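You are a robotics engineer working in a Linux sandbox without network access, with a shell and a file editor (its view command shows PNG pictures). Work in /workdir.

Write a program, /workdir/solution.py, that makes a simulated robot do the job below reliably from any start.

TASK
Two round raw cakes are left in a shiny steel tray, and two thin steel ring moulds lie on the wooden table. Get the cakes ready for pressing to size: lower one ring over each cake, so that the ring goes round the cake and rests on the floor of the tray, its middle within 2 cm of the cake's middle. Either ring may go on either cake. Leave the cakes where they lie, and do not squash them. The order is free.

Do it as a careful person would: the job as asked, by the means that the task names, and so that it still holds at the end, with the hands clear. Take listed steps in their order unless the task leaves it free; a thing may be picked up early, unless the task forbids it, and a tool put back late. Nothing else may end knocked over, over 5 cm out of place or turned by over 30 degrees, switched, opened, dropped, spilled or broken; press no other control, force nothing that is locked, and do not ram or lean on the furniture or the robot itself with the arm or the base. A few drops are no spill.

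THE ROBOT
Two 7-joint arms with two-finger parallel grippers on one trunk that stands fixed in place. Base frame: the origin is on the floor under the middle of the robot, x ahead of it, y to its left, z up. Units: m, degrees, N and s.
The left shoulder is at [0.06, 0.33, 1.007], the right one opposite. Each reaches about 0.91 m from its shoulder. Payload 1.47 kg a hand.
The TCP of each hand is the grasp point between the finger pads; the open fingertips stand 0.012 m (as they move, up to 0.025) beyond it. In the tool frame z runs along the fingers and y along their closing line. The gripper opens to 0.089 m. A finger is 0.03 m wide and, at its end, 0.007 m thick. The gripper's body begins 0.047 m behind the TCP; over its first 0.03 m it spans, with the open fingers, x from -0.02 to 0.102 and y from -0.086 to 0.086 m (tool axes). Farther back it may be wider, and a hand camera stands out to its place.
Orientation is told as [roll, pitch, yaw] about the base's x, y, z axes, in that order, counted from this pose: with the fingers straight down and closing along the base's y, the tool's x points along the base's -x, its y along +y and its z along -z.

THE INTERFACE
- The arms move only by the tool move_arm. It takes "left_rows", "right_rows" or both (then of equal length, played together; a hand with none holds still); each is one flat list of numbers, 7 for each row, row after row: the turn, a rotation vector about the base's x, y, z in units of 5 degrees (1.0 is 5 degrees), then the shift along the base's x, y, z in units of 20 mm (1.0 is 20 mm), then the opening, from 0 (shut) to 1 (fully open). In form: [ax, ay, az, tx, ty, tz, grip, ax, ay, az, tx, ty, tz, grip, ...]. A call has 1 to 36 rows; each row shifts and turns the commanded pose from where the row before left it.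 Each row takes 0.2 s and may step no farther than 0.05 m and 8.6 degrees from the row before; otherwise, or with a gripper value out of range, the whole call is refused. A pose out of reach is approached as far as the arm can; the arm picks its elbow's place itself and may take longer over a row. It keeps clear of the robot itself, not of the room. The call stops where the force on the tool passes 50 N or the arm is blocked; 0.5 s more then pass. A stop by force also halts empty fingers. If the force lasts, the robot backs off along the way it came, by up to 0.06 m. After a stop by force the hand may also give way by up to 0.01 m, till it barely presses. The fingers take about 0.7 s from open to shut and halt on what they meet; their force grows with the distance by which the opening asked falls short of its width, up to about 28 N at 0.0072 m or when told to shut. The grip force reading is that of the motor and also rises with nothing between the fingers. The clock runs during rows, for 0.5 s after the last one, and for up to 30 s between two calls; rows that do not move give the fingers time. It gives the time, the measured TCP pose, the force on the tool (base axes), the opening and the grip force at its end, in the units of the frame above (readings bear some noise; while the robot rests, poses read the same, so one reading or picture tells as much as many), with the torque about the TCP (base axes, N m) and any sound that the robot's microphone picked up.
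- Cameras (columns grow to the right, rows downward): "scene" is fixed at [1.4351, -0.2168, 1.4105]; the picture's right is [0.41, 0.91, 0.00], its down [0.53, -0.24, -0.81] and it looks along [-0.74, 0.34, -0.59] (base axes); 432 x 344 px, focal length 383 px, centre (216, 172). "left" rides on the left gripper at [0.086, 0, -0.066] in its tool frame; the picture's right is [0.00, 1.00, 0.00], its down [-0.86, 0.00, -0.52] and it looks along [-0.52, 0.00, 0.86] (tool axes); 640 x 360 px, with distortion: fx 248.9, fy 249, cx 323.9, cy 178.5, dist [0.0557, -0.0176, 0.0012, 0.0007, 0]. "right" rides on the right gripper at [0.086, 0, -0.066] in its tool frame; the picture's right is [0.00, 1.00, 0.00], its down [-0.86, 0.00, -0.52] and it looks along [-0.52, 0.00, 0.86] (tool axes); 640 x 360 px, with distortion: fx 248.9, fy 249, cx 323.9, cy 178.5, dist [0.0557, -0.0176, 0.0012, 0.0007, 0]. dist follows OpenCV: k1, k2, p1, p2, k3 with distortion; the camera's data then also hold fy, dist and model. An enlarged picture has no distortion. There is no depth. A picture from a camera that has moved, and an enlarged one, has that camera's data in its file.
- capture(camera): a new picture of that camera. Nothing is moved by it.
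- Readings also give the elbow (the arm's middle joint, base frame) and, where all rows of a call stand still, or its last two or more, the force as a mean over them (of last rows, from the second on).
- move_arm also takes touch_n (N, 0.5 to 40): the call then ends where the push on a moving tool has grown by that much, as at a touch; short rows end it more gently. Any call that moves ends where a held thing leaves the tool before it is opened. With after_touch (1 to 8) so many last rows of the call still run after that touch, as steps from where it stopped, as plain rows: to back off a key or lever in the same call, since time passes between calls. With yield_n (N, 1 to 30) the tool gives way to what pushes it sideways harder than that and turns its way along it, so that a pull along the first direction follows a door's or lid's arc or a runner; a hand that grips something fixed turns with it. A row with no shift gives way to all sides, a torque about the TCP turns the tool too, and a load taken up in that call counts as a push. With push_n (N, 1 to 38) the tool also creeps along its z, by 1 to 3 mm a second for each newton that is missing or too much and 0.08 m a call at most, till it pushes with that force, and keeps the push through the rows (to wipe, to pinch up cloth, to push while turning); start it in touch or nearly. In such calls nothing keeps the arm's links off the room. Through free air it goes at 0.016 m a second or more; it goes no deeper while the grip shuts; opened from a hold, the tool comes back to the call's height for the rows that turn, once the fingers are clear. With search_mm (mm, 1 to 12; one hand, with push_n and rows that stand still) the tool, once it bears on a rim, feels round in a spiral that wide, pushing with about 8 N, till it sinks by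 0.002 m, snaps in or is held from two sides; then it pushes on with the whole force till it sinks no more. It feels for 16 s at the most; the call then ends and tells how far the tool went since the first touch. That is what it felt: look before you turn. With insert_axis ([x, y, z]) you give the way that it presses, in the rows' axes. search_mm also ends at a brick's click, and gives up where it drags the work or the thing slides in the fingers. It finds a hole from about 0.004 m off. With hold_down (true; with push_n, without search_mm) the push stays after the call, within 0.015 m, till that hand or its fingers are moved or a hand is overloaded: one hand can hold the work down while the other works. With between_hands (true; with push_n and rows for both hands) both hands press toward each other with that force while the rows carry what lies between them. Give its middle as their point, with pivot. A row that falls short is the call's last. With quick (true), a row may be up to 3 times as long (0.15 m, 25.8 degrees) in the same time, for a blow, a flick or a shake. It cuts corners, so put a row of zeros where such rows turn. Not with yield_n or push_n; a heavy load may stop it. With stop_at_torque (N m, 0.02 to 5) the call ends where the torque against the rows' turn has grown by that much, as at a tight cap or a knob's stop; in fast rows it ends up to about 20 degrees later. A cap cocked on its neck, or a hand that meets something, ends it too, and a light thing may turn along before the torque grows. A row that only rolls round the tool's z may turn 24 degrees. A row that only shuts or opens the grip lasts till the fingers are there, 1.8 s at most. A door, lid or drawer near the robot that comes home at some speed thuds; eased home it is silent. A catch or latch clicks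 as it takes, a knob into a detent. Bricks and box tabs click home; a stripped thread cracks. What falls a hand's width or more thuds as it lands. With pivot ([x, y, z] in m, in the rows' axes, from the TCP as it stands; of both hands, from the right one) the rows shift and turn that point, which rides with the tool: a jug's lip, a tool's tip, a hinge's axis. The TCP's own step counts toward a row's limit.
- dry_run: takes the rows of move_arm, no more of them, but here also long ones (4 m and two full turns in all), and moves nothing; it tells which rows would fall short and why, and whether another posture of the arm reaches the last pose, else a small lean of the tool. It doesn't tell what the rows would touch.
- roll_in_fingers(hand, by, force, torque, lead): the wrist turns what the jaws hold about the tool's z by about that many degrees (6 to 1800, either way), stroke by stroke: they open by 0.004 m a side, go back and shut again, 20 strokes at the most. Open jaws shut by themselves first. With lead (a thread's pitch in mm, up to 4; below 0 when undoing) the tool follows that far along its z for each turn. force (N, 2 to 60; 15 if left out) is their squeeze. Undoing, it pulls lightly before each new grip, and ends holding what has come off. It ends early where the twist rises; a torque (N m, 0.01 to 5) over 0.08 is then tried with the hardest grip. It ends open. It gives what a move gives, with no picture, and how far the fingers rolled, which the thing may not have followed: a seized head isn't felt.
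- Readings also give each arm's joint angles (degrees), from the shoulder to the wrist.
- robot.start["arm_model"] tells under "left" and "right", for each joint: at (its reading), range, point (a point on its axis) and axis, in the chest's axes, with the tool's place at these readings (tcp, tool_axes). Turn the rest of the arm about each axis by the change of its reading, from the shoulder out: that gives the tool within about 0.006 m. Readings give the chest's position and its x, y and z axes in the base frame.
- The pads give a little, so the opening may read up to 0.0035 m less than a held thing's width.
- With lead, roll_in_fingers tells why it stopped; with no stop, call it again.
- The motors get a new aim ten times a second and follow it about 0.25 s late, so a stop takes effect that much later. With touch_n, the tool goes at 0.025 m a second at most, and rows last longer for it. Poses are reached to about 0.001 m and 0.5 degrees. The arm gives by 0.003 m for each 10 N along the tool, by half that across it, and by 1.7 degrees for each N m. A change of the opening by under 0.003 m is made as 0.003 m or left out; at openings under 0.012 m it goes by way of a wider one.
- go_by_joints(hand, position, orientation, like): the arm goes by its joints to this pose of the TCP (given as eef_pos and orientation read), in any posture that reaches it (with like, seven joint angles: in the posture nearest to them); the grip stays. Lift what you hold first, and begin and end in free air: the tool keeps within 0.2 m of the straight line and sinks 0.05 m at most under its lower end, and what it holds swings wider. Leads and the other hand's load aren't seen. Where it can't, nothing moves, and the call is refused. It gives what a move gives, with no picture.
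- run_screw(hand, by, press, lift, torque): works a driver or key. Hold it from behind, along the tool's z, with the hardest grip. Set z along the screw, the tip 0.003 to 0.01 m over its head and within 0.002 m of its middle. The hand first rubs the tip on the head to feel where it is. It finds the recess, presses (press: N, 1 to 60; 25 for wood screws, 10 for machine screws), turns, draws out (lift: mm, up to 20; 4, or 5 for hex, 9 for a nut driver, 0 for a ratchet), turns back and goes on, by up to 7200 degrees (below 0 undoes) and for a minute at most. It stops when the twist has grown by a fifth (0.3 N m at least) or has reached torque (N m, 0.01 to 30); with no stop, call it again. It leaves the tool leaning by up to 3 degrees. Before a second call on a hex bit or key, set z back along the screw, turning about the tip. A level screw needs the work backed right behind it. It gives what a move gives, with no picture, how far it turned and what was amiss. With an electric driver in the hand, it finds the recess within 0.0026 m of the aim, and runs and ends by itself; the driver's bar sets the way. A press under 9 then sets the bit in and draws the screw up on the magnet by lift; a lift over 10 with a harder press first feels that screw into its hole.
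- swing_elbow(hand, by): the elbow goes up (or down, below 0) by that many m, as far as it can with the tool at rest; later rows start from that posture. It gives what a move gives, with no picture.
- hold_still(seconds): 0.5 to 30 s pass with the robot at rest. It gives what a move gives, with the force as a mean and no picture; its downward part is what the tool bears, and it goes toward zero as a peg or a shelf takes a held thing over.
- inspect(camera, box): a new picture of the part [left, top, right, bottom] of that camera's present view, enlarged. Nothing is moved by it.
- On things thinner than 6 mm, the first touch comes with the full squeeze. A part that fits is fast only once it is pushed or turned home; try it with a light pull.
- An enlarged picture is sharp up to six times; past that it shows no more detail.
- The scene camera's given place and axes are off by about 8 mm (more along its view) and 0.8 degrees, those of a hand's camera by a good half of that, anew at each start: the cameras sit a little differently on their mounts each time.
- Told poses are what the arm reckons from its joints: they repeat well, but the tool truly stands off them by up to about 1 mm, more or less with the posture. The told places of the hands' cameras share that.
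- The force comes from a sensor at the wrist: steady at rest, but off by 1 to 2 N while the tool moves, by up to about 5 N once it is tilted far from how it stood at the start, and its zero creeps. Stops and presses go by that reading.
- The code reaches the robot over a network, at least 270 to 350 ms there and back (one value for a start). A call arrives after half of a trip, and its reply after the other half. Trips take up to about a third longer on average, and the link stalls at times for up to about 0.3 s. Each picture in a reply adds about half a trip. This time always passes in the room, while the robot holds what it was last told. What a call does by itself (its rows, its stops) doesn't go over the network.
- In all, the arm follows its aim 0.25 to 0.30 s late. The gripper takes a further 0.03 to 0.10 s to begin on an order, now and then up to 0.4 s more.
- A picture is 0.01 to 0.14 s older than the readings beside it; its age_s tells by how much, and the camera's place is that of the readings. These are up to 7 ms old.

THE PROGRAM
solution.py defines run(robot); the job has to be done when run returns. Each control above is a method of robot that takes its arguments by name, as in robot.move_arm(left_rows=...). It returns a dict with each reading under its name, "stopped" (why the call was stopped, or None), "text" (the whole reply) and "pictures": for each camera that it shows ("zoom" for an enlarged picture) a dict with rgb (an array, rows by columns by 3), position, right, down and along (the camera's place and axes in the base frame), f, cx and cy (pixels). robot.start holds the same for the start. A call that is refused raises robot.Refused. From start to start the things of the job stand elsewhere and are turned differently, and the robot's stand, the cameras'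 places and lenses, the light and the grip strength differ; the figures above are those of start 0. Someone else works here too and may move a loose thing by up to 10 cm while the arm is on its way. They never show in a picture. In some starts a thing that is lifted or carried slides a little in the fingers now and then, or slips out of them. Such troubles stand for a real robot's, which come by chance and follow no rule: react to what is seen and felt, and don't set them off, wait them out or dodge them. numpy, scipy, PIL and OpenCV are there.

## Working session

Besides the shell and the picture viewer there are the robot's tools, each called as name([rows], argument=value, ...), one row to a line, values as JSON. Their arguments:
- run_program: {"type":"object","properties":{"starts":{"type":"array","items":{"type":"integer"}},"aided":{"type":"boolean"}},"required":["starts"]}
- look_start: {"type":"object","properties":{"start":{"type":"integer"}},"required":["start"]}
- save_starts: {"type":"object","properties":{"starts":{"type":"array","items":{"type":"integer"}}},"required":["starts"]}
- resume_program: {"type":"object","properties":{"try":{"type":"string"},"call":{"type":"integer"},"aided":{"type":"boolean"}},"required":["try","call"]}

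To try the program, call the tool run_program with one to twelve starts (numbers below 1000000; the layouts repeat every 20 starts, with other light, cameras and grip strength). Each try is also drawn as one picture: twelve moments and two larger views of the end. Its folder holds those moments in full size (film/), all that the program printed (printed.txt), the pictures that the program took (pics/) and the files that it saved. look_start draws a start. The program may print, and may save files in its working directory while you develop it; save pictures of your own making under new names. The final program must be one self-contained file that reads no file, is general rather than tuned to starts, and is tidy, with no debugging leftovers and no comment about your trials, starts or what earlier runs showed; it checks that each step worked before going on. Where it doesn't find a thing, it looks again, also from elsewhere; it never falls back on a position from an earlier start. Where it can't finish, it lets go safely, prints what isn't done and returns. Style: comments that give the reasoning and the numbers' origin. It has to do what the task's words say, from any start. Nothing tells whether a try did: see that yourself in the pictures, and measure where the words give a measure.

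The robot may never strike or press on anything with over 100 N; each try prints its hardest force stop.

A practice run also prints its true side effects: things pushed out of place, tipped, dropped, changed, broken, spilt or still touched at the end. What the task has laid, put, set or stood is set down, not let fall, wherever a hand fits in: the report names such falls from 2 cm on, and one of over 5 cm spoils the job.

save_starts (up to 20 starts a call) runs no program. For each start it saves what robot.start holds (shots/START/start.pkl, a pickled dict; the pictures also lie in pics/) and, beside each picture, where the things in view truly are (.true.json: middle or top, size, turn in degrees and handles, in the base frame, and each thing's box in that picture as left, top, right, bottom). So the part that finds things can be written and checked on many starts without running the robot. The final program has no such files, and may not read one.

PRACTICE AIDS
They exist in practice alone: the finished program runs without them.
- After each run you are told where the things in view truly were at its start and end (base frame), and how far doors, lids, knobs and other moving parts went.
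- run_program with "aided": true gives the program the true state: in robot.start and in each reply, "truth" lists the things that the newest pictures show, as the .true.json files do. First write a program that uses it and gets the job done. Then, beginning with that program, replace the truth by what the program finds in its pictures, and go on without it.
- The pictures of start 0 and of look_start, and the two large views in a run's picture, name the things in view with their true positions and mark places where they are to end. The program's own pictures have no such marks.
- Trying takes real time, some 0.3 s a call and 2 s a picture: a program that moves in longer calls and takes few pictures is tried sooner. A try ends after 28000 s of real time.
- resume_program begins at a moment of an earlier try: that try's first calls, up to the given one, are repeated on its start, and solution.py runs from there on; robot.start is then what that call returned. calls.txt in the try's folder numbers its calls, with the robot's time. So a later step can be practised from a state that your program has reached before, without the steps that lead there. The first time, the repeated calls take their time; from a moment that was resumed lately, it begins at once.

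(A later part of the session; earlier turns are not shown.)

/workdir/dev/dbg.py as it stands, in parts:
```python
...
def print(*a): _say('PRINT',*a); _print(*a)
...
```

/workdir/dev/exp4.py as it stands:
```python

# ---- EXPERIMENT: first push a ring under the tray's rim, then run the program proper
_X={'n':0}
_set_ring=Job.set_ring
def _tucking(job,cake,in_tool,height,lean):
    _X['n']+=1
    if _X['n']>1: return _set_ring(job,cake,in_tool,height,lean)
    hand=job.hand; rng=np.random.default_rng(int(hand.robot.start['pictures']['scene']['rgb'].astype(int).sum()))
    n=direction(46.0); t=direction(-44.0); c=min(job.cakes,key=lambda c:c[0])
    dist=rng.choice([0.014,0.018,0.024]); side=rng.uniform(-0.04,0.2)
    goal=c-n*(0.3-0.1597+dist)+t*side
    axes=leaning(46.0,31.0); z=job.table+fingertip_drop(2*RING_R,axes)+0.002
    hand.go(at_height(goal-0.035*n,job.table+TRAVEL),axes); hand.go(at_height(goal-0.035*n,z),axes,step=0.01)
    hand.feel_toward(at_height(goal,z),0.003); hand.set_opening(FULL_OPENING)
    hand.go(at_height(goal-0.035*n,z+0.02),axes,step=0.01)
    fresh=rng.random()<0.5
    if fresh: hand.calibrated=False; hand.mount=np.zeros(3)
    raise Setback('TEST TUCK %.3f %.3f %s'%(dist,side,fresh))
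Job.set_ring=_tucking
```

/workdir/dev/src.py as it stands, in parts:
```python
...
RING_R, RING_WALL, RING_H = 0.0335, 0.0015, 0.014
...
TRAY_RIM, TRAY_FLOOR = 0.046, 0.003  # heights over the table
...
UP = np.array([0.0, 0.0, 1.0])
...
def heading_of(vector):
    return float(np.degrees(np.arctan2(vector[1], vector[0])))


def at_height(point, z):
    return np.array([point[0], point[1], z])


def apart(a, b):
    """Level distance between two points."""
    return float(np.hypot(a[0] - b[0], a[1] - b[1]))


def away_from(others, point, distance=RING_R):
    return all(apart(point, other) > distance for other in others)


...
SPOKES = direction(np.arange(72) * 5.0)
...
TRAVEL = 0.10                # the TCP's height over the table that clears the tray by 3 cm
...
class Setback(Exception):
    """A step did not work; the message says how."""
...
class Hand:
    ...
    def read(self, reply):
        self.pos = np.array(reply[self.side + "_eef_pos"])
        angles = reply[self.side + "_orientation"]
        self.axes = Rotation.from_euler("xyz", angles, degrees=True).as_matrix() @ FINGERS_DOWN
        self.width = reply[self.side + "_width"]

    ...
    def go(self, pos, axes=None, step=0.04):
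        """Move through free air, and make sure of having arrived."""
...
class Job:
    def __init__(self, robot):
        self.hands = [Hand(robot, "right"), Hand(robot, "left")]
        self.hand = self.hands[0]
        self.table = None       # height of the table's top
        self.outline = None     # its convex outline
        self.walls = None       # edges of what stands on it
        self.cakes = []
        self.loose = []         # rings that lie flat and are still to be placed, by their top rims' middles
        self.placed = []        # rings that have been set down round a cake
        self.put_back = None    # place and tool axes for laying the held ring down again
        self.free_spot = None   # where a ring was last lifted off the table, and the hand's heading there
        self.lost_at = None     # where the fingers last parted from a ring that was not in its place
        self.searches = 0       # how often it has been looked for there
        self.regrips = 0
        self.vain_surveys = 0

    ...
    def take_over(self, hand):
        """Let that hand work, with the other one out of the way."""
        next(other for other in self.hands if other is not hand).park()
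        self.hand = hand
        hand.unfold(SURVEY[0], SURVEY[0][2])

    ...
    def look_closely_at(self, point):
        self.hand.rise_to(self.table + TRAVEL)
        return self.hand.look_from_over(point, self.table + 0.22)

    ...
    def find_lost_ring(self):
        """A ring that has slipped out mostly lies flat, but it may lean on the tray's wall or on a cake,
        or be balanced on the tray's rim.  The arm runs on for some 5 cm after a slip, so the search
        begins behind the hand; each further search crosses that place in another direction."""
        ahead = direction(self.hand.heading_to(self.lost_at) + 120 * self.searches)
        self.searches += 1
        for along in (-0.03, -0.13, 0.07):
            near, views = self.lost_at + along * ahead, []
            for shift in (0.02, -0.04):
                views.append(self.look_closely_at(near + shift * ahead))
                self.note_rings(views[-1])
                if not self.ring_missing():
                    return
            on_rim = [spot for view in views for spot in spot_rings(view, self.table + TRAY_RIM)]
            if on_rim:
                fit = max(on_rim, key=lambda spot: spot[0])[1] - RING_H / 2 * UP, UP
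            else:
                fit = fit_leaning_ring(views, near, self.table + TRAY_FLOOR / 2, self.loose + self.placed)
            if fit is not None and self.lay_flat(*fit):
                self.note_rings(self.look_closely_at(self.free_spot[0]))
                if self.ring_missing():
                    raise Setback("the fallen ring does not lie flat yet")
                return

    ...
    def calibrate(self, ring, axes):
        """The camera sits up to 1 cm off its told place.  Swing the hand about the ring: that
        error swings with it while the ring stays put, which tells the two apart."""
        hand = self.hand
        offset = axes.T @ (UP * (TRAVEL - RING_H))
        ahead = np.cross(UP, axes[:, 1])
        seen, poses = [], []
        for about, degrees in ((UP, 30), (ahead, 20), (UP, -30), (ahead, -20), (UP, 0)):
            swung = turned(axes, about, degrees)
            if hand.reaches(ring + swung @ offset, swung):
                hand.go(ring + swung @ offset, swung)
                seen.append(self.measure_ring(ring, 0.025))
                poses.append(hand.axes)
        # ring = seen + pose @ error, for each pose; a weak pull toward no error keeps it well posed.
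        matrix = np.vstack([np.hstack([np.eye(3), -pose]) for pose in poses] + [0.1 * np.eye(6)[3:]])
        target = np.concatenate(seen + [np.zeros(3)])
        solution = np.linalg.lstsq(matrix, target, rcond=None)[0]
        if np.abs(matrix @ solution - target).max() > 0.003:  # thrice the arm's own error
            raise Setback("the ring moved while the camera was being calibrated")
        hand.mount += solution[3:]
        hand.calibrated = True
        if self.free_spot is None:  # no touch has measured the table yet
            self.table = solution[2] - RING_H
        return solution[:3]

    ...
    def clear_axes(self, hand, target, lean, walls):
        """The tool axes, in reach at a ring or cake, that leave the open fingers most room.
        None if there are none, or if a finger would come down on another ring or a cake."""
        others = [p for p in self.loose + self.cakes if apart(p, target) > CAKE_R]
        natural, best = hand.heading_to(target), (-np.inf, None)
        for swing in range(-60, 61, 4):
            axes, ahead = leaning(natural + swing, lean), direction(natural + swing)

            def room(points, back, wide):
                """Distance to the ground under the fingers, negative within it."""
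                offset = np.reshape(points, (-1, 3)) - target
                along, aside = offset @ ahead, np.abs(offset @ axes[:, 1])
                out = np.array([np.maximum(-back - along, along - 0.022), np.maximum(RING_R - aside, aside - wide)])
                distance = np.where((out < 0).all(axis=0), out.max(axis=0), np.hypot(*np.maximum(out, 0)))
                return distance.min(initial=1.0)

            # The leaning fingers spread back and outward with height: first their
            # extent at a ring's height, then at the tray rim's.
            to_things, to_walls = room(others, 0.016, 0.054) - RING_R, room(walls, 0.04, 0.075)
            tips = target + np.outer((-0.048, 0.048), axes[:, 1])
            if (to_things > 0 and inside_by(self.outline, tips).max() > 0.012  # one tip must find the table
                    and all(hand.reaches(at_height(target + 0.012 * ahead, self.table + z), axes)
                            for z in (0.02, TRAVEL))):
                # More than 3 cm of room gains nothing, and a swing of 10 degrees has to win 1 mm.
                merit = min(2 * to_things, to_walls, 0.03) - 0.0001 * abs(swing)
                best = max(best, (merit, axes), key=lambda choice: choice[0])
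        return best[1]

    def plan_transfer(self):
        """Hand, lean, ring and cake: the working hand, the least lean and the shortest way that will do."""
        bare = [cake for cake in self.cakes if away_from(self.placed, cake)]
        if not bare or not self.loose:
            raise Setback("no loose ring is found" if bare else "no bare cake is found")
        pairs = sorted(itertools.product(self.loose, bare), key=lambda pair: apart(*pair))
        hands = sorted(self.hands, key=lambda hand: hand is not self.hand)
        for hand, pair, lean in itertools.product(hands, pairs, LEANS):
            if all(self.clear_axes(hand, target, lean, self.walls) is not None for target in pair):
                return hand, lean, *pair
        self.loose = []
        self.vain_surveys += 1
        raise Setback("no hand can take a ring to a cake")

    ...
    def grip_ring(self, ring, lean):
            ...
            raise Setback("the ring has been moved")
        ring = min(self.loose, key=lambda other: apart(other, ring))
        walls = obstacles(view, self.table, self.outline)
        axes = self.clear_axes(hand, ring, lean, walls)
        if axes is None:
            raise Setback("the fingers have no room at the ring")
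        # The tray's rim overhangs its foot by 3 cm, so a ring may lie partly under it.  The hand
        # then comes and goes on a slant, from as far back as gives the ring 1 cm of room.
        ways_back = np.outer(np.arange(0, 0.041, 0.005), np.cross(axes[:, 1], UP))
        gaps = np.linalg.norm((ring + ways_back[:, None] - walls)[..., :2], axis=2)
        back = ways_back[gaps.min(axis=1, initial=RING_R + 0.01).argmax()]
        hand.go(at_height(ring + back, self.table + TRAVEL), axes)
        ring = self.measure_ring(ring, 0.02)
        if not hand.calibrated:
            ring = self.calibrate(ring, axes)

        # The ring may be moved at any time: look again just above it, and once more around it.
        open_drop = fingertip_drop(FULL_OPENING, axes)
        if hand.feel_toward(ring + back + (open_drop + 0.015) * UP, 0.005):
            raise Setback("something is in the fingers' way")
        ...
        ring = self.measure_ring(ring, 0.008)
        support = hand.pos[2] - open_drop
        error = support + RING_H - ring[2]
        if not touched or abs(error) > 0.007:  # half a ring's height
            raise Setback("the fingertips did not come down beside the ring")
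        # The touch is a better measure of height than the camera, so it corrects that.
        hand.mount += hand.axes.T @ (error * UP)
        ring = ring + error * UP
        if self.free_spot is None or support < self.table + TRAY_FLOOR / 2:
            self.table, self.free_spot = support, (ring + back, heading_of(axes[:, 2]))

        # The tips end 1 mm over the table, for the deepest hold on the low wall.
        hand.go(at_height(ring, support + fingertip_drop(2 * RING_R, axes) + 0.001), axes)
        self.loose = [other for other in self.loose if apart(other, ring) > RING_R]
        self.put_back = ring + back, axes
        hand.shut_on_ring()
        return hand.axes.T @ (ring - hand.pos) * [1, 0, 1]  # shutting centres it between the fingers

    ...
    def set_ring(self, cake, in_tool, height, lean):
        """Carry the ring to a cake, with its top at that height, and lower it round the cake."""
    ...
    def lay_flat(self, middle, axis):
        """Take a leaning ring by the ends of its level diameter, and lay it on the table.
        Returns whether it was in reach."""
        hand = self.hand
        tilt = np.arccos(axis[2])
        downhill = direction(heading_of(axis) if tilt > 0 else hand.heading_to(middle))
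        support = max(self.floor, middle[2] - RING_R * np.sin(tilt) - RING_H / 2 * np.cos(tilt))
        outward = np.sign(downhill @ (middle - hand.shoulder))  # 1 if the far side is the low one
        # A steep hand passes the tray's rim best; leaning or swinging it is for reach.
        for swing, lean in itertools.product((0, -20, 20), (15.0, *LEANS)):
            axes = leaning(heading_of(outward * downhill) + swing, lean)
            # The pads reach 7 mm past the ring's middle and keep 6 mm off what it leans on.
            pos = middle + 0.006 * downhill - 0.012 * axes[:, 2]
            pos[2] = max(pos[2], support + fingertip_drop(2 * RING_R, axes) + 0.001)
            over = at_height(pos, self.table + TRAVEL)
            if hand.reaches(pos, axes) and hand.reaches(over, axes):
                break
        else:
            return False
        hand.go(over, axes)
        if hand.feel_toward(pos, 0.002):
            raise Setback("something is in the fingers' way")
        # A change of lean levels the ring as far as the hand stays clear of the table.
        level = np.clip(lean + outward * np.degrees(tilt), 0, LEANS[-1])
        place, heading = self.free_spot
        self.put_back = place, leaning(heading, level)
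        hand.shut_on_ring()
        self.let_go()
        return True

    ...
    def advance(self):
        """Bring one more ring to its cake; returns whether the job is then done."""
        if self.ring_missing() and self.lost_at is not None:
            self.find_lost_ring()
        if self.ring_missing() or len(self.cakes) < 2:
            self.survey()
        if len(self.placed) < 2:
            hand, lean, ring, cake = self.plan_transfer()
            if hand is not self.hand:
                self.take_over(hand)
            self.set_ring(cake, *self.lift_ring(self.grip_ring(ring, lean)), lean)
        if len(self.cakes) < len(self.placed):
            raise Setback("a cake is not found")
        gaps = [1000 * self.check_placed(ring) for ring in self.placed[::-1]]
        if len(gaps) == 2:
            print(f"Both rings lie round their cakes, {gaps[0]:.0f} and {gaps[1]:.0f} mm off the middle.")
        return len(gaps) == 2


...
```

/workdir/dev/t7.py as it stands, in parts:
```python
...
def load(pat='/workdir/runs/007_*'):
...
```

```bash
cd /workdir && ls runs | tail -8; d=$(ls -d runs/020_*42* | head -1); echo $d; grep -n "PRINT\|survey\|grip_ring (" $d/log.txt | cut -c1-200 | head -60; cat dev/summ.py; cat dev/pics.py
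```

```text
019_start50
019_start51
019_start52
019_start53
020_start42
020_start54
020_start55
020_start57
runs/020_start42
12:    survey (np.float64(0.775), [[0.523, -0.104, 0.784], [0.635, -0.159, 0.784]], [[0.669, 0.085, 0.791], [0.769, -0.012, 0.791]])
42:    grip_ring (array([-0.9, -0.8,  7.1]), np.float64(0.7603))
53:PRINT Setback: TEST TUCK 0.018 0.059 True.
62:    survey (np.float64(0.7602807688017668), [[0.521, -0.104, 0.784], [0.578, -0.095, 0.794]], [[0.669, 0.085, 0.791], [0.769, -0.012, 0.791]])
83:PRINT Setback: the ring moved while the camera was being calibrated.
116:    grip_ring (array([-5. ,  1.8, 12.1]), np.float64(0.76))
121:PRINT Setback: the ring has shifted in the fingers.
132:PRINT Setback: the ring has been moved.
150:PRINT Setback: the ring has been moved.
175:    survey (np.float64(0.7599807688017668), [[0.559, -0.11, 0.777], [0.524, -0.105, 0.774]], [[0.669, 0.085, 0.791], [0.769, -0.012, 0.791]])
178:PRINT Setback: the ring has been moved.
207:    survey (np.float64(0.7599807688017668), [[0.522, -0.105, 0.774], [0.558, -0.109, 0.777]], [[0.669, 0.085, 0.791], [0.769, -0.012, 0.791]])
210:PRINT Setback: the ring has been moved.
228:PRINT Setback: the ring has been moved.
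253:    survey (np.float64(0.7599807688017668), [[0.559, -0.109, 0.777], [0.525, -0.105, 0.774]], [[0.669, 0.085, 0.791], [0.769, -0.012, 0.791]])
256:PRINT Setback: the ring has been moved.
281:    survey (np.float64(0.7599807688017668), [[0.558, -0.109, 0.777], [0.525, -0.104, 0.774]], [[0.669, 0.085, 0.791], [0.769, -0.012, 0.791]])
284:PRINT Setback: the ring has been moved.
302:PRINT Setback: the ring has been moved.
331:    survey (np.float64(0.7599807688017668), [[0.523, -0.105, 0.774], [0.558, -0.109, 0.777]], [[0.669, 0.085, 0.791], [0.769, -0.012, 0.791]])
334:PRINT Setback: the ring has been moved.
363:    survey (np.float64(0.7599807688017668), [[0.523, -0.104, 0.774], [0.559, -0.109, 0.777]], [[0.669, 0.085, 0.791], [0.769, -0.012, 0.791]])
366:PRINT Setback: the ring has been moved.
395:    survey (np.float64(0.7599807688017668), [[0.522, -0.104, 0.774], [0.558, -0.109, 0.777]], [[0.669, 0.085, 0.791], [0.769, -0.012, 0.791]])
398:PRINT Setback: the ring has been moved.
427:    survey (np.float64(0.7599807688017668), [[0.522, -0.105, 0.774], [0.558, -0.109, 0.777]], [[0.669, 0.085, 0.791], [0.769, -0.012, 0.791]])
430:PRINT Setback: the ring has been moved.
455:    survey (np.float64(0.7599807688017668), [[0.559, -0.109, 0.777], [0.525, -0.105, 0.774]], [[0.669, 0.085, 0.791], [0.769, -0.012, 0.791]])
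458:PRINT Setback: the ring has been moved.
476:PRINT Setback: the ring has been moved.
501:    survey (np.float64(0.7599807688017668), [[0.559, -0.109, 0.777], [0.526, -0.104, 0.777]], [[0.669, 0.085, 0.791], [0.769, -0.012, 0.791]])
504:PRINT Setback: the ring has been moved.
533:    survey (np.float64(0.7599807688017668), [[0.522, -0.105, 0.774], [0.559, -0.109, 0.777]], [[0.669, 0.085, 0.791], [0.769, -0.012, 0.791]])
536:PRINT Setback: the ring has been moved.
554:PRINT Setback: the ring has been moved.
583:    survey (np.float64(0.7599807688017668), [[0.522, -0.105, 0.774], [0.559, -0.109, 0.777]], [[0.669, 0.085, 0.791], [0.769, -0.012, 0.791]])
586:PRINT Setback: the ring has been moved.
611:    survey (np.float64(0.7599807688017668), [[0.559, -0.109, 0.777], [0.525, -0.105, 0.774]], [[0.669, 0.085, 0.791], [0.769, -0.012, 0.791]])
614:PRINT Setback: the ring has been moved.
643:    survey (np.float64(0.7599807688017668), [[0.522, -0.105, 0.774], [0.558, -0.109, 0.777]], [[0.669, 0.085, 0.791], [0.769, -0.012, 0.791]])
646:PRINT Setback: the ring has been moved.
675:    survey (np.float64(0.7599807688017668), [[0.522, -0.104, 0.774], [0.558, -0.109, 0.777]], [[0.669, 0.085, 0.791], [0.769, -0.012, 0.791]])
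678:PRINT Setback: the ring has been moved.
680:PRINT Not done: 2 of the 2 cakes are still without a ring.
import sys,re,pickle,numpy as np
for d in sys.argv[1:]:
    L=open(d+'/log.txt').read().split('\n')
    out=[]; last=''
    err={'measure_ring':[], 'measure_held':[], 'track_cake':[]}; cal=False
    for l in L:
        s=l.strip()
        if s.startswith('t '): last=s
        if s.startswith('calibrate'):
            cal=True; v=re.findall(r'array\(\[([^\]]*)\]',s); out.append('cal['+re.sub(r'\s+','',v[0])+'] err['+re.sub(r'\s+','',v[-1])+']')
        if s.startswith('measure_held'):
            v=re.findall(r'array\(\[([^\]]*)\]',s); z=float(v[0].split(',')[2]); tip=re.search(r'\]\), (-?[\d.]+),',s).group(1)
            out.append('h%.0f/%.0f'%(-z,float(tip)))
        if s.startswith('grip_ring'): out.append('| GRIP')
        k=s.split(' ')[0]
        if k in err and cal:
            v=re.findall(r'array\(\[([^\]]*)\]',s)
            if len(v)>1: err[k].append(np.abs([float(x) for x in v[-1].split(',')]))
        if s.startswith('PRINT') and 'Both' not in s: out.append('<<'+s[6:]+' @'+' '.join(last.split(' ')[1:2])+'>>')
        if s.startswith('REFUSED'): out.append(s[:100])
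    print(d.split('/')[-1],' '.join(out),'| maxerr',{k[-4:]:np.max(v,axis=0).tolist() for k,v in err.items() if v})
import pickle,sys,numpy as np,cv2
out,d,cols,sc=sys.argv[1],sys.argv[2],int(sys.argv[3]),float(sys.argv[4]); crop=eval(sys.argv[5])
L=pickle.load(open(d+'/log.pkl','rb')); ims=[]
for i in map(int,sys.argv[6:]):
    e=L[i]; im=e['pic']['rgb'][:,:,::-1]
    if crop: im=im[crop[1]:crop[3],crop[0]:crop[2]]
    im=cv2.resize(im,None,fx=sc,fy=sc,interpolation=cv2.INTER_AREA if sc<1 else cv2.INTER_CUBIC)
    cv2.putText(im,str(i),(3,14),0,0.5,(255,0,255),1); ims.append(im)
    print(i,e['t'],e['pos'],e['w'],e['pic'].get('age_s'),[(t['centre'],t.get('tilt')) for t in e['truth'] if t['name']=='ring mould'])
while len(ims)%cols: ims.append(ims[0]*0)
cv2.imwrite(out,np.vstack([np.hstack(ims[i:i+cols]) for i in range(0,len(ims),cols)]))
```

```bash
cd /workdir && sed -n 128,180p runs/020_start42/log.txt | cut -c1-150 | grep -n "pic\|PRINT"; python dev/pics.py dev/o.png runs/020_start42 2 0.8 None 26 27 | cut -c1-250
```

```text
2:  pic 33 look<look_from_over
4:  pic 34 look<look_from_over
5:PRINT Setback: the ring has been moved.
10:  pic 35 look<look_from_over
12:  pic 36 look<look_from_over
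15:  pic 37 look<look_from_over
17:  pic 38 look<look_from_over
20:  pic 39 look<look_from_over
22:  pic 40 look<look_from_over
23:PRINT Setback: the ring has been moved.
28:  pic 41 look<look_from_over
30:  pic 42 look<look_from_over
33:  pic 43 look<look_from_over
35:  pic 44 look<look_from_over
38:  pic 45 look<look_from_over
40:  pic 46 look<look_from_over
43:  pic 47 look<look_from_over
45:  pic 48 look<look_from_over
47:  pic 49 look<look_from_over
50:  pic 50 look<look_from_over
51:PRINT Setback: the ring has been moved.
26 142.7 [ 0.5888 -0.1238  0.8683] 0.0888 0.035 [([0.524, -0.103, 0.767], 0), ([0.579, -0.094, 0.775], 13)]
27 146.9 [ 0.5767 -0.0963  0.8741] 0.0888 0.035 [([0.524, -0.103, 0.767], 0), ([0.579, -0.094, 0.775], 13)]
```

```bash
cd /workdir && python dev/pics.py dev/o.png runs/020_start42 2 1.5 "(170,40,490,260)" 33 34 39 50 | cut -c1-250
```

```text
33 190.5 [ 0.5125 -0.1257  0.8793] 0.0888 0.031 [([0.525, -0.103, 0.767], 0), ([0.555, -0.107, 0.777], 17)]
34 192.9 [ 0.4818 -0.1418  0.9591] 0.0888 0.04 [([0.525, -0.103, 0.767], 0), ([0.555, -0.107, 0.777], 17)]
39 241.8 [ 0.4509 -0.0748  0.8793] 0.0888 0.045 [([0.525, -0.103, 0.767], 0), ([0.555, -0.107, 0.777], 17)]
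50 329.1 [ 0.4868 -0.1415  0.9594] 0.0888 0.037 [([0.525, -0.103, 0.767], 0), ([0.555, -0.107, 0.777], 17)]
```

View /workdir/dev/o.png

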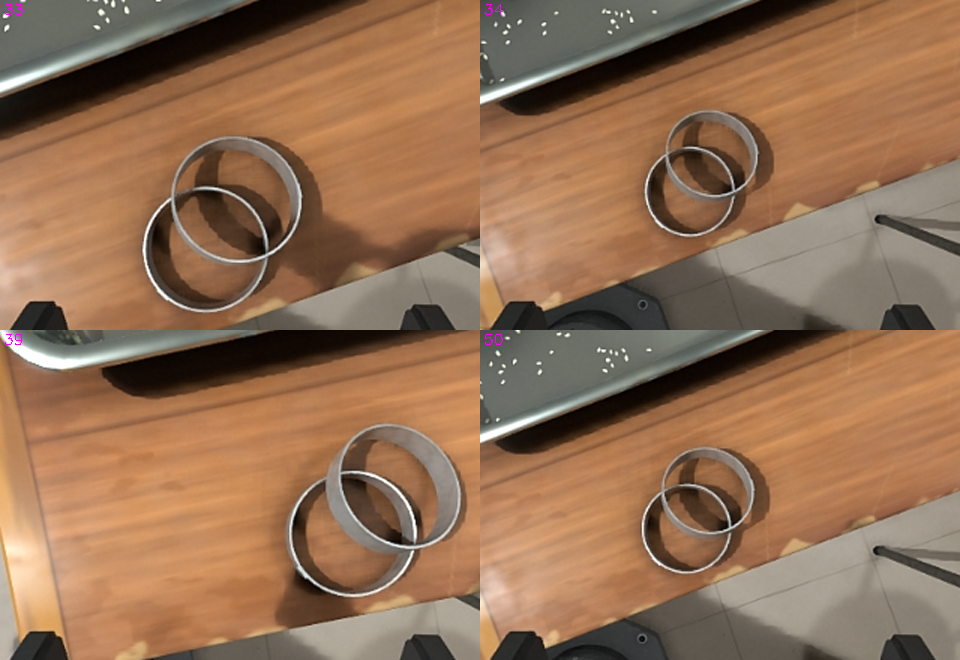

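```bash
cd /workdir && ls shots | head -30 | tr '\n' ' '; ls shots/0 shots/0/pics; python - <<'E'
import json,glob,numpy as np
for s in range(20):
    f=glob.glob(f'shots/{s}/**/*scene*.true.json',recursive=True)
    if not f: continue
    T=json.load(open(f[0])); T=T if isinstance(T,list) else T.get('things',T)
    if s==0: print([{k:v for k,v in t.items() if k!='box'} for t in T])
    tr=[t for t in T if 'tray' in t['name']][0]
    c=np.array(tr['centre'][:2]); n=np.array([np.cos(np.radians(46)),np.sin(np.radians(46))]); t_=np.array([n[1],-n[0]])
    print(s,tr.get('turn'),[np.round([(np.array(r['centre'][:2])-c)@n,(np.array(r['centre'][:2])-c)@t_],3).tolist() for r in T if 'ring' in r['name']])
E
```

```text
0 1 10 11 12 13 14 15 16 17 18 19 2 3 4 5 6 7 8 9 shots/0:
pics
start.pkl

shots/0/pics:
000_left.json
000_left.png
000_left.true.json
000_right.json
000_right.png
000_right.true.json
000_scene.json
000_scene.png
000_scene.true.json
[{'name': 'ring mould', 'centre': [0.501, -0.021, 0.767], 'size': [0.067, 0.067, 0.014], 'yaw': 77.0, 'tilt': 0, 'foot_top_z': [0.76, 0.774]}, {'name': 'tray bottom', 'top': [0.841, 0.217, 0.763], 'size': [0.342, 0.542], 'yaw': -44.0}, {'name': 'ring mould', 'centre': [0.594, -0.123, 0.767], 'size': [0.067, 0.067, 0.014], 'yaw': -51.0, 'tilt': 0, 'foot_top_z': [0.76, 0.774]}, {'name': 'raw cake', 'centre': [0.671, 0.159, 0.777], 'corners': [[0.684, 0.181, 0.777], [0.649, 0.173, 0.778], [0.658, 0.138, 0.778], [0.694, 0.146, 0.778]], 'top_z': 0.791}, {'name': 'raw cake', 'centre': [0.771, 0.059, 0.775], 'corners': [[0.79, 0.078, 0.776], [0.755, 0.081, 0.776], [0.752, 0.044, 0.777], [0.788, 0.041, 0.777]], 'top_z': 0.788}, {'name': 'dough lump', 'centre': [0.772, -0.195, 0.771], 'corners': [[0.788, -0.188, 0.766], [0.774, -0.178, 0.771],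 [0.756, -0.192, 0.771], [0.771, -0.212, 0.771]], 'top_z': 0.782}, {'name': 'dough strip', 'centre': [0.884, -0.345, 0.769], 'corners': [[0.865, -0.282, 0.765], [0.838, -0.304, 0.767], [0.914, -0.412, 0.771], [0.935, -0.39, 0.766]], 'top_z': 0.782}]Traceback (most recent call last):
  File "<stdin>", line 8, in <module>
KeyError: 'centre'
```

```bash
cd /workdir && python - <<'E'
import json,glob,numpy as np
for s in range(20):
    T=json.load(open(f'shots/{s}/pics/000_scene.true.json'))
    tr=[t for t in T if 'tray' in t['name']][0]
    c=np.array(tr['top'][:2]); n=np.array([np.cos(np.radians(46)),np.sin(np.radians(46))]); t_=np.array([n[1],-n[0]])
    f=lambda nm:[np.round([(np.array(r['centre'][:2])-c)@n,(np.array(r['centre'][:2])-c)@t_],3).tolist() for r in T if nm in r['name']]
    print(s,tr['yaw'],tr['size'],'rings',f('ring'),'lump',f('lump'))
E
```

```text
Traceback (most recent call last):
  File "<stdin>", line 4, in <module>
TypeError: string indices must be integers, not 'str'
```

View /workdir/start0/pics/000_scene.png

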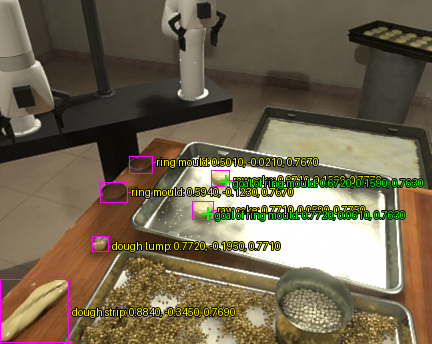

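```bash
cd /workdir && python - <<'E'
import json,glob,numpy as np
for s in range(20):
    T=json.load(open(f'shots/{s}/pics/000_scene.true.json')); T=T['things']
    tr=[t for t in T if 'tray' in t['name']][0]
    c=np.array(tr['top'][:2]); n=np.array([np.cos(np.radians(46)),np.sin(np.radians(46))]); t_=np.array([n[1],-n[0]])
    f=lambda nm:[np.round([(np.array(r['centre'][:2])-c)@n,(np.array(r['centre'][:2])-c)@t_],3).tolist() for r in T if nm in r['name']]
    print(s,tr['yaw'],tr['size'],'rings',f('ring'),'lump',f('lump'))
E
```

```text
0 -44.0 [0.342, 0.542] rings [[-0.407, -0.079], [-0.416, 0.059]] lump [[-0.344, 0.237]]
1 -44.0 [0.342, 0.542] rings [[-0.388, -0.195], [-0.402, 0.001]] lump []
2 -44.0 [0.342, 0.542] rings [[-0.399, -0.054], [-0.358, 0.067]] lump [[-0.344, 0.237]]
3 -44.0 [0.342, 0.542] rings [[-0.369, -0.205], [-0.394, -0.081]] lump [[-0.344, 0.237]]
4 -44.0 [0.342, 0.542] rings [[-0.411, -0.089], [-0.411, 0.072]] lump []
5 -44.0 [0.342, 0.542] rings [[-0.41, -0.194], [-0.387, -0.011]] lump []
6 -44.0 [0.342, 0.542] rings [[-0.364, -0.151], [-0.371, 0.035]] lump []
7 -44.0 [0.342, 0.542] rings [[-0.387, -0.213], [-0.363, 0.003]] lump [[-0.344, 0.237]]
8 -44.0 [0.342, 0.542] rings [[-0.394, -0.045], [-0.389, 0.094]] lump []
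9 -44.0 [0.342, 0.542] rings [[-0.388, -0.114], [-0.36, 0.019]] lump [[-0.344, 0.237]]
10 -44.0 [0.342, 0.542] rings [[-0.387, -0.146], [-0.39, 0.046]] lump [[-0.344, 0.237]]
11 -44.0 [0.342, 0.542] rings [[-0.411, -0.173], [-0.376, 0.003]] lump [[-0.344, 0.237]]
12 -44.0 [0.342, 0.542] rings [[-0.386, -0.142], [-0.41, 0.022]] lump []
13 -44.0 [0.342, 0.542] rings [[-0.414, -0.13], [-0.366, 0.042]] lump [[-0.344, 0.237]]
14 -44.0 [0.342, 0.542] rings [[-0.373, -0.159], [-0.418, 0.028]] lump []
15 -44.0 [0.342, 0.542] rings [[-0.41, -0.196], [-0.407, -0.002]] lump [[-0.344, 0.237]]
16 -44.0 [0.342, 0.542] rings [[-0.407, -0.141], [-0.382, 0.073]] lump [[-0.344, 0.237]]
17 -44.0 [0.342, 0.542] rings [[-0.36, -0.211], [-0.405, -0.03]] lump []
18 -44.0 [0.342, 0.542] rings [[-0.371, -0.112], [-0.369, 0.013]] lump []
19 -44.0 [0.342, 0.542] rings [[-0.36, -0.187], [-0.367, -0.042]] lump [[-0.344, 0.237]]
```

```bash
cd /workdir && cp dev/src.py dev/src_v3.py && python - <<'E'
s=open('dev/src.py').read()
old=s[s.index("            def room(points, back, wide):"):s.index("            tips = target + np.outer(")]
new='''            def room(points, back, inner, outer):
                """Distance to the ground under the fingers, negative within it."""
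                offset = np.reshape(points, (-1, 3)) - target
                along, aside = offset @ ahead, np.abs(offset @ axes[:, 1])
                out = np.array([np.maximum(-back - along, along - 0.022), np.maximum(inner - aside, aside - outer)])
                distance = np.where((out < 0).all(axis=0), out.max(axis=0), np.hypot(*np.maximum(out, 0)))
                return distance.min(initial=1.0)

            # The leaning fingers spread back and outward with height: first their extent at
            # a ring's height, then at the tray rim's.  A wall must not come between them either.
            to_things, to_walls = room(others, 0.016, RING_R, 0.054) - RING_R, room(walls, 0.04, -1.0, 0.075)
'''
s=s.replace(old,new)
old=s[s.index("        ways_back = np.outer("):s.index("        hand.go(at_height(ring + back, self.table + TRAVEL), axes)")]
new='''        ways_back = [d * np.cross(axes[:, 1], UP) for d in np.arange(0, 0.041, 0.005)]
        neighbours = [other + RING_R * SPOKES for other in self.loose if other is not ring]
        edges = np.vstack([walls, *neighbours])[:, :2]
        back = max(ways_back, key=lambda way: np.hypot(*(edges - (ring + way)[:2]).T).min(initial=RING_R + 0.01))
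'''
s=s.replace(old,new)
s=s.replace('''        self.regrips = 0
''','''        self.attempts = []      # where the hand has set out to take a ring
        self.regrips = 0
''')
old=s[s.index('        """Hand, lean, ring and cake: the working hand'):s.index("        hands = sorted(self.hands")]
new='''        """Hand, lean, ring and cake: the working hand, the least lean and the shortest way that will do.
        A ring that has given trouble where it lies comes last, as the other may be in its way."""
        bare = [cake for cake in self.cakes if away_from(self.placed, cake)]
        if not bare or not self.loose:
            raise Setback("no loose ring is found" if bare else "no bare cake is found")
        pairs = sorted(itertools.product(self.loose, bare),
                       key=lambda pair: (sum(apart(pair[0], place) < 0.02 for place in self.attempts), apart(*pair)))
'''
s=s.replace(old,new)
s=s.replace('''                self.take_over(hand)
            self.set_ring(''','''                self.take_over(hand)
            self.attempts.append(ring)
            self.set_ring(''')
open('dev/src.py','w').write(s)
E
diff dev/src_v3.py dev/src.py; awk 'length>120' dev/src.py
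python - <<'E'
# tuck test: keep clear of the other ring
s=open('/workdir/dev/exp4.py').read()
s=s.replace("    goal=c-n*(0.3-0.1597+dist)+t*side\n","""    for _ in range(50):
        goal=c-n*(0.3-0.1597+dist)+t*side
        if away_from(job.loose,goal,0.07) and away_from(job.loose,goal-0.035*n,0.085): break
        side=rng.uniform(-0.08,0.2)
""")
open('/workdir/dev/exp4.py','w').write(s)
E
cat dev/src.py dev/dbg.py dev/exp4.py > solution.py; tail -30 solution.py | head -8; grep -n "EXPERIMENT\|DEV WRAPPER" solution.py
```

```text
511a512
>         self.attempts = []      # where the hand has set out to take a ring
691c692
<             def room(points, back, wide):
---
>             def room(points, back, inner, outer):
695c696
<                 out = np.array([np.maximum(-back - along, along - 0.022), np.maximum(RING_R - aside, aside - wide)])
---
>                 out = np.array([np.maximum(-back - along, along - 0.022), np.maximum(inner - aside, aside - outer)])
699,701c700,702
<             # The leaning fingers spread back and outward with height: first their
<             # extent at a ring's height, then at the tray rim's.
<             to_things, to_walls = room(others, 0.016, 0.054) - RING_R, room(walls, 0.04, 0.075)
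---
>             # The leaning fingers spread back and outward with height: first their extent at
>             # a ring's height, then at the tray rim's.  A wall must not come between them either.
>             to_things, to_walls = room(others, 0.016, RING_R, 0.054) - RING_R, room(walls, 0.04, -1.0, 0.075)
712c713,714
<         """Hand, lean, ring and cake: the working hand, the least lean and the shortest way that will do."""
---
>         """Hand, lean, ring and cake: the working hand, the least lean and the shortest way that will do.
>         A ring that has given trouble where it lies comes last, as the other may be in its way."""
716c718,719
<         pairs = sorted(itertools.product(self.loose, bare), key=lambda pair: apart(*pair))
---
>         pairs = sorted(itertools.product(self.loose, bare),
>                        key=lambda pair: (sum(apart(pair[0], place) < 0.02 for place in self.attempts), apart(*pair)))
742,744c745,748
<         ways_back = np.outer(np.arange(0, 0.041, 0.005), np.cross(axes[:, 1], UP))
<         gaps = np.linalg.norm((ring + ways_back[:, None] - walls)[..., :2], axis=2)
<         back = ways_back[gaps.min(axis=1, initial=RING_R + 0.01).argmax()]
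---
>         ways_back = [d * np.cross(axes[:, 1], UP) for d in np.arange(0, 0.041, 0.005)]
>         neighbours = [other + RING_R * SPOKES for other in self.loose if other is not ring]
>         edges = np.vstack([walls, *neighbours])[:, :2]
>         back = max(ways_back, key=lambda way: np.hypot(*(edges - (ring + way)[:2]).T).min(initial=RING_R + 0.01))
889a894
>             self.attempts.append(ring)
    _say('    leaning',None if r is None else (np.round(r[0],4),round(np.degrees(np.arccos(r[1][2]))),round(heading_of(r[1]))),[(t['centre'],t['tilt']) for t in c]); return r
_run=run; _print=print
def print(*a): _say('PRINT',*a); _print(*a)
def run(robot):
    try: _run(_Proxy(robot))
    finally:
        open('log.txt','w').write('\n'.join(_TXT)+'\n')
        pickle.dump(_LOG,open('log.pkl','wb'))
929:# ---- DEV WRAPPER
981:# ---- EXPERIMENT: first push a ring under the tray's rim, then run the program proper
```

```bash
cd /workdir && python - <<'E'
s=open('dev/src.py').read()
def rep(a,b):
    global s
    assert s.count(a)==1,(a,s.count(a)); s=s.replace(a,b)
rep("        self.free_spot = None   # where a ring was last lifted off the table, and the hand's heading there\n",
    "        self.free_spots = []    # where rings have been lifted off the table, each with the hand's heading\n")
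rep("self.look_closely_at(self.free_spot[0])","self.look_closely_at(self.put_back[0])")
rep("        if self.free_spot is None:  # no touch","        if not self.free_spots:  # no touch")
rep("""        if self.free_spot is None or support < self.table + TRAY_FLOOR / 2:
            self.table, self.free_spot = support, (ring + back, heading_of(axes[:, 2]))
""","""        if not self.free_spots or support < self.table + TRAY_FLOOR / 2:
            self.table = support
            self.free_spots.append((ring + back, heading_of(axes[:, 2])))
""")
rep("        place, heading = self.free_spot\n",
    "        place, heading = max(self.free_spots[::-1], key=lambda spot: away_from(self.loose, spot[0], 3 * RING_R))\n")
open('dev/src.py','w').write(s)
E
grep -n free_spot dev/*.py | grep -v "src_v"; awk 'length>120' dev/src.py; cat dev/src.py dev/dbg.py dev/exp4.py > solution.py
```

```text
dev/src.py:509:        self.free_spots = []    # where rings have been lifted off the table, each with the hand's heading
dev/src.py:678:        if not self.free_spots:  # no touch has measured the table yet
dev/src.py:768:        if not self.free_spots or support < self.table + TRAY_FLOOR / 2:
dev/src.py:770:            self.free_spots.append((ring + back, heading_of(axes[:, 2])))
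dev/src.py:861:        place, heading = max(self.free_spots[::-1], key=lambda spot: away_from(self.loose, spot[0], 3 * RING_R))
```

run_program(starts=[57,42,56,58,59,41], aided=true)

```text
start 57: the program ran to its end; ended at 213 s after 106 calls; force stops 0; side effects: none; picture: runs/021_start57/film.png
truly, at the start (base frame, m): ring mould middle [0.403, -0.001, 0.767], turned 78.0 degrees; tray bottom top [0.805, 0.111, 0.763], turned -44.0 degrees; ring mould middle [0.502, -0.16, 0.767], turned -113.0 degrees; raw cake middle [0.636, 0.053, 0.777]; raw cake middle [0.736, -0.047, 0.775]; dough lump middle [0.737, -0.301, 0.771]
truly, at the end (base frame, m): ring mould middle [0.638, 0.051, 0.77], turned -100.0 degrees; tray bottom top [0.806, 0.112, 0.763], turned -44.0 degrees; ring mould middle [0.738, -0.044, 0.77], turned 65.0 degrees; raw cake middle [0.637, 0.053, 0.777]; raw cake middle [0.737, -0.046, 0.775]; steel tray middle [0.806, 0.112, 0.783], turned -44.0 degrees; dough lump middle [0.737, -0.301, 0.771]
Setback: TEST TUCK 0.014 0.169 True.
Both rings lie round their cakes, 2 and 1 mm off the middle.

start 42: the program ran to its end; ended at 223 s after 108 calls; force stops 0; side effects: none; picture: runs/021_start42/film.png
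truly, at the start (base frame, m): ring mould middle [0.525, -0.102, 0.767], turned 162.0 degrees; tray bottom top [0.841, 0.147, 0.763], turned -44.0 degrees; ring mould middle [0.64, -0.157, 0.767], turned -60.0 degrees; raw cake middle [0.671, 0.088, 0.777]; raw cake middle [0.771, -0.011, 0.775]; dough lump middle [0.772, -0.265, 0.771]
truly, at the end (base frame, m): ring mould middle [0.671, 0.088, 0.77], turned -65.0 degrees; tray bottom top [0.841, 0.147, 0.763], turned -44.0 degrees; ring mould middle [0.772, -0.01, 0.77], turned 164.0 degrees; raw cake middle [0.671, 0.088, 0.777]; raw cake middle [0.771, -0.011, 0.775]; steel tray middle [0.841, 0.147, 0.783], turned -44.0 degrees; dough lump middle [0.772, -0.265, 0.771]
Setback: TEST TUCK 0.018 -0.073 True.
Both rings lie round their cakes, 0 and 1 mm off the middle.

start 56: the program ran to its end; ended at 222 s after 108 calls; force stops 0; side effects: none; picture: runs/021_start56/film.png
truly, at the start (base frame, m): ring mould middle [0.457, -0.048, 0.767], turned -65.0 degrees; tray bottom top [0.841, 0.147, 0.763], turned -44.0 degrees; ring mould middle [0.628, -0.178, 0.767], turned -115.0 degrees; raw cake middle [0.671, 0.088, 0.777]; raw cake middle [0.771, -0.011, 0.775]
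truly, at the end (base frame, m): ring mould middle [0.67, 0.089, 0.77], turned -69.0 degrees; tray bottom top [0.841, 0.147, 0.763], turned -44.0 degrees; ring mould middle [0.772, -0.01, 0.77], turned -105.0 degrees; raw cake middle [0.672, 0.089, 0.777]; raw cake middle [0.771, -0.011, 0.775]; steel tray middle [0.841, 0.147, 0.783], turned -44.0 degrees; dough lump middle [0.772, -0.265, 0.771]
Setback: TEST TUCK 0.018 0.076 True.
Both rings lie round their cakes, 2 and 1 mm off the middle.

start 58: the program ran to its end; ended at 253 s after 134 calls; force stops 0; side effects: none; picture: runs/021_start58/film.png
truly, at the start (base frame, m): ring mould middle [0.503, -0.042, 0.767], turned 88.0 degrees; tray bottom top [0.841, 0.147, 0.763], turned -44.0 degrees; ring mould middle [0.594, -0.127, 0.767], turned 115.0 degrees; raw cake middle [0.671, 0.088, 0.777]; raw cake middle [0.771, -0.011, 0.775]; dough lump middle [0.772, -0.265, 0.771]
truly, at the end (base frame, m): ring mould middle [0.671, 0.09, 0.77], turned 83.0 degrees; tray bottom top [0.841, 0.147, 0.763], turned -44.0 degrees; ring mould middle [0.772, -0.01, 0.77], turned 109.0 degrees; raw cake middle [0.671, 0.088, 0.777]; raw cake middle [0.771, -0.011, 0.775]; steel tray middle [0.841, 0.147, 0.783], turned -44.0 degrees; dough lump middle [0.772, -0.265, 0.771]
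Setback: the ring has shifted in the fingers.
Setback: the ring slipped out of the fingers.
Setback: TEST TUCK 0.024 0.123 False.
Both rings lie round their cakes, 2 and 0 mm off the middle.

start 59: the program ran to its end; ended at 211 s after 106 calls; force stops 0; side effects: none; picture: runs/021_start59/film.png
truly, at the start (base frame, m): ring mould middle [0.42, -0.018, 0.767], turned 59.0 degrees; tray bottom top [0.805, 0.111, 0.763], turned -44.0 degrees; ring mould middle [0.52, -0.124, 0.767], turned 169.0 degrees; raw cake middle [0.636, 0.053, 0.777]; raw cake middle [0.736, -0.047, 0.775]; dough lump middle [0.737, -0.301, 0.771]
truly, at the end (base frame, m): ring mould middle [0.638, 0.054, 0.77], turned 163.0 degrees; tray bottom top [0.805, 0.111, 0.763], turned -44.0 degrees; ring mould middle [0.737, -0.043, 0.77], turned 48.0 degrees; raw cake middle [0.636, 0.053, 0.777]; raw cake middle [0.736, -0.047, 0.775]; steel tray middle [0.805, 0.111, 0.783], turned -44.0 degrees; dough lump middle [0.737, -0.301, 0.771]
Setback: TEST TUCK 0.014 0.010 True.
Both rings lie round their cakes, 2 and 1 mm off the middle.

start 41: the program ran to its end; ended at 253 s after 125 calls; force stops 0; side effects: none; picture: runs/021_start41/film.png
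truly, at the start (base frame, m): ring mould middle [0.466, -0.033, 0.767], turned 107.0 degrees; tray bottom top [0.876, 0.111, 0.763], turned -44.0 degrees; ring mould middle [0.597, -0.179, 0.767], turned -98.0 degrees; raw cake middle [0.707, 0.053, 0.777]; raw cake middle [0.806, -0.047, 0.775]
truly, at the end (base frame, m): ring mould middle [0.708, 0.054, 0.77], turned 101.0 degrees; tray bottom top [0.876, 0.111, 0.763], turned -44.0 degrees; ring mould middle [0.807, -0.043, 0.77], turned -84.0 degrees; raw cake middle [0.707, 0.053, 0.777]; raw cake middle [0.806, -0.047, 0.775]; steel tray middle [0.876, 0.111, 0.783], turned -44.0 degrees; dough lump middle [0.808, -0.301, 0.771]
Setback: the ring has shifted in the fingers.
Setback: TEST TUCK 0.018 0.003 True.
Both rings lie round their cakes, 2 and 1 mm off the middle.
```

```bash
cd /workdir && cp dev/src.py solution.py && python -c "import ast;ast.parse(open('solution.py').read())" && grep -c "" solution.py && grep -n "truth\|open(\|pickle" solution.py; md5sum solution.py; ls runs | tail -7
```

```text
927
c04dc5f8e17e0893339cd03144e43021  solution.py
020_start57
021_start41
021_start42
021_start56
021_start57
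021_start58
021_start59
```

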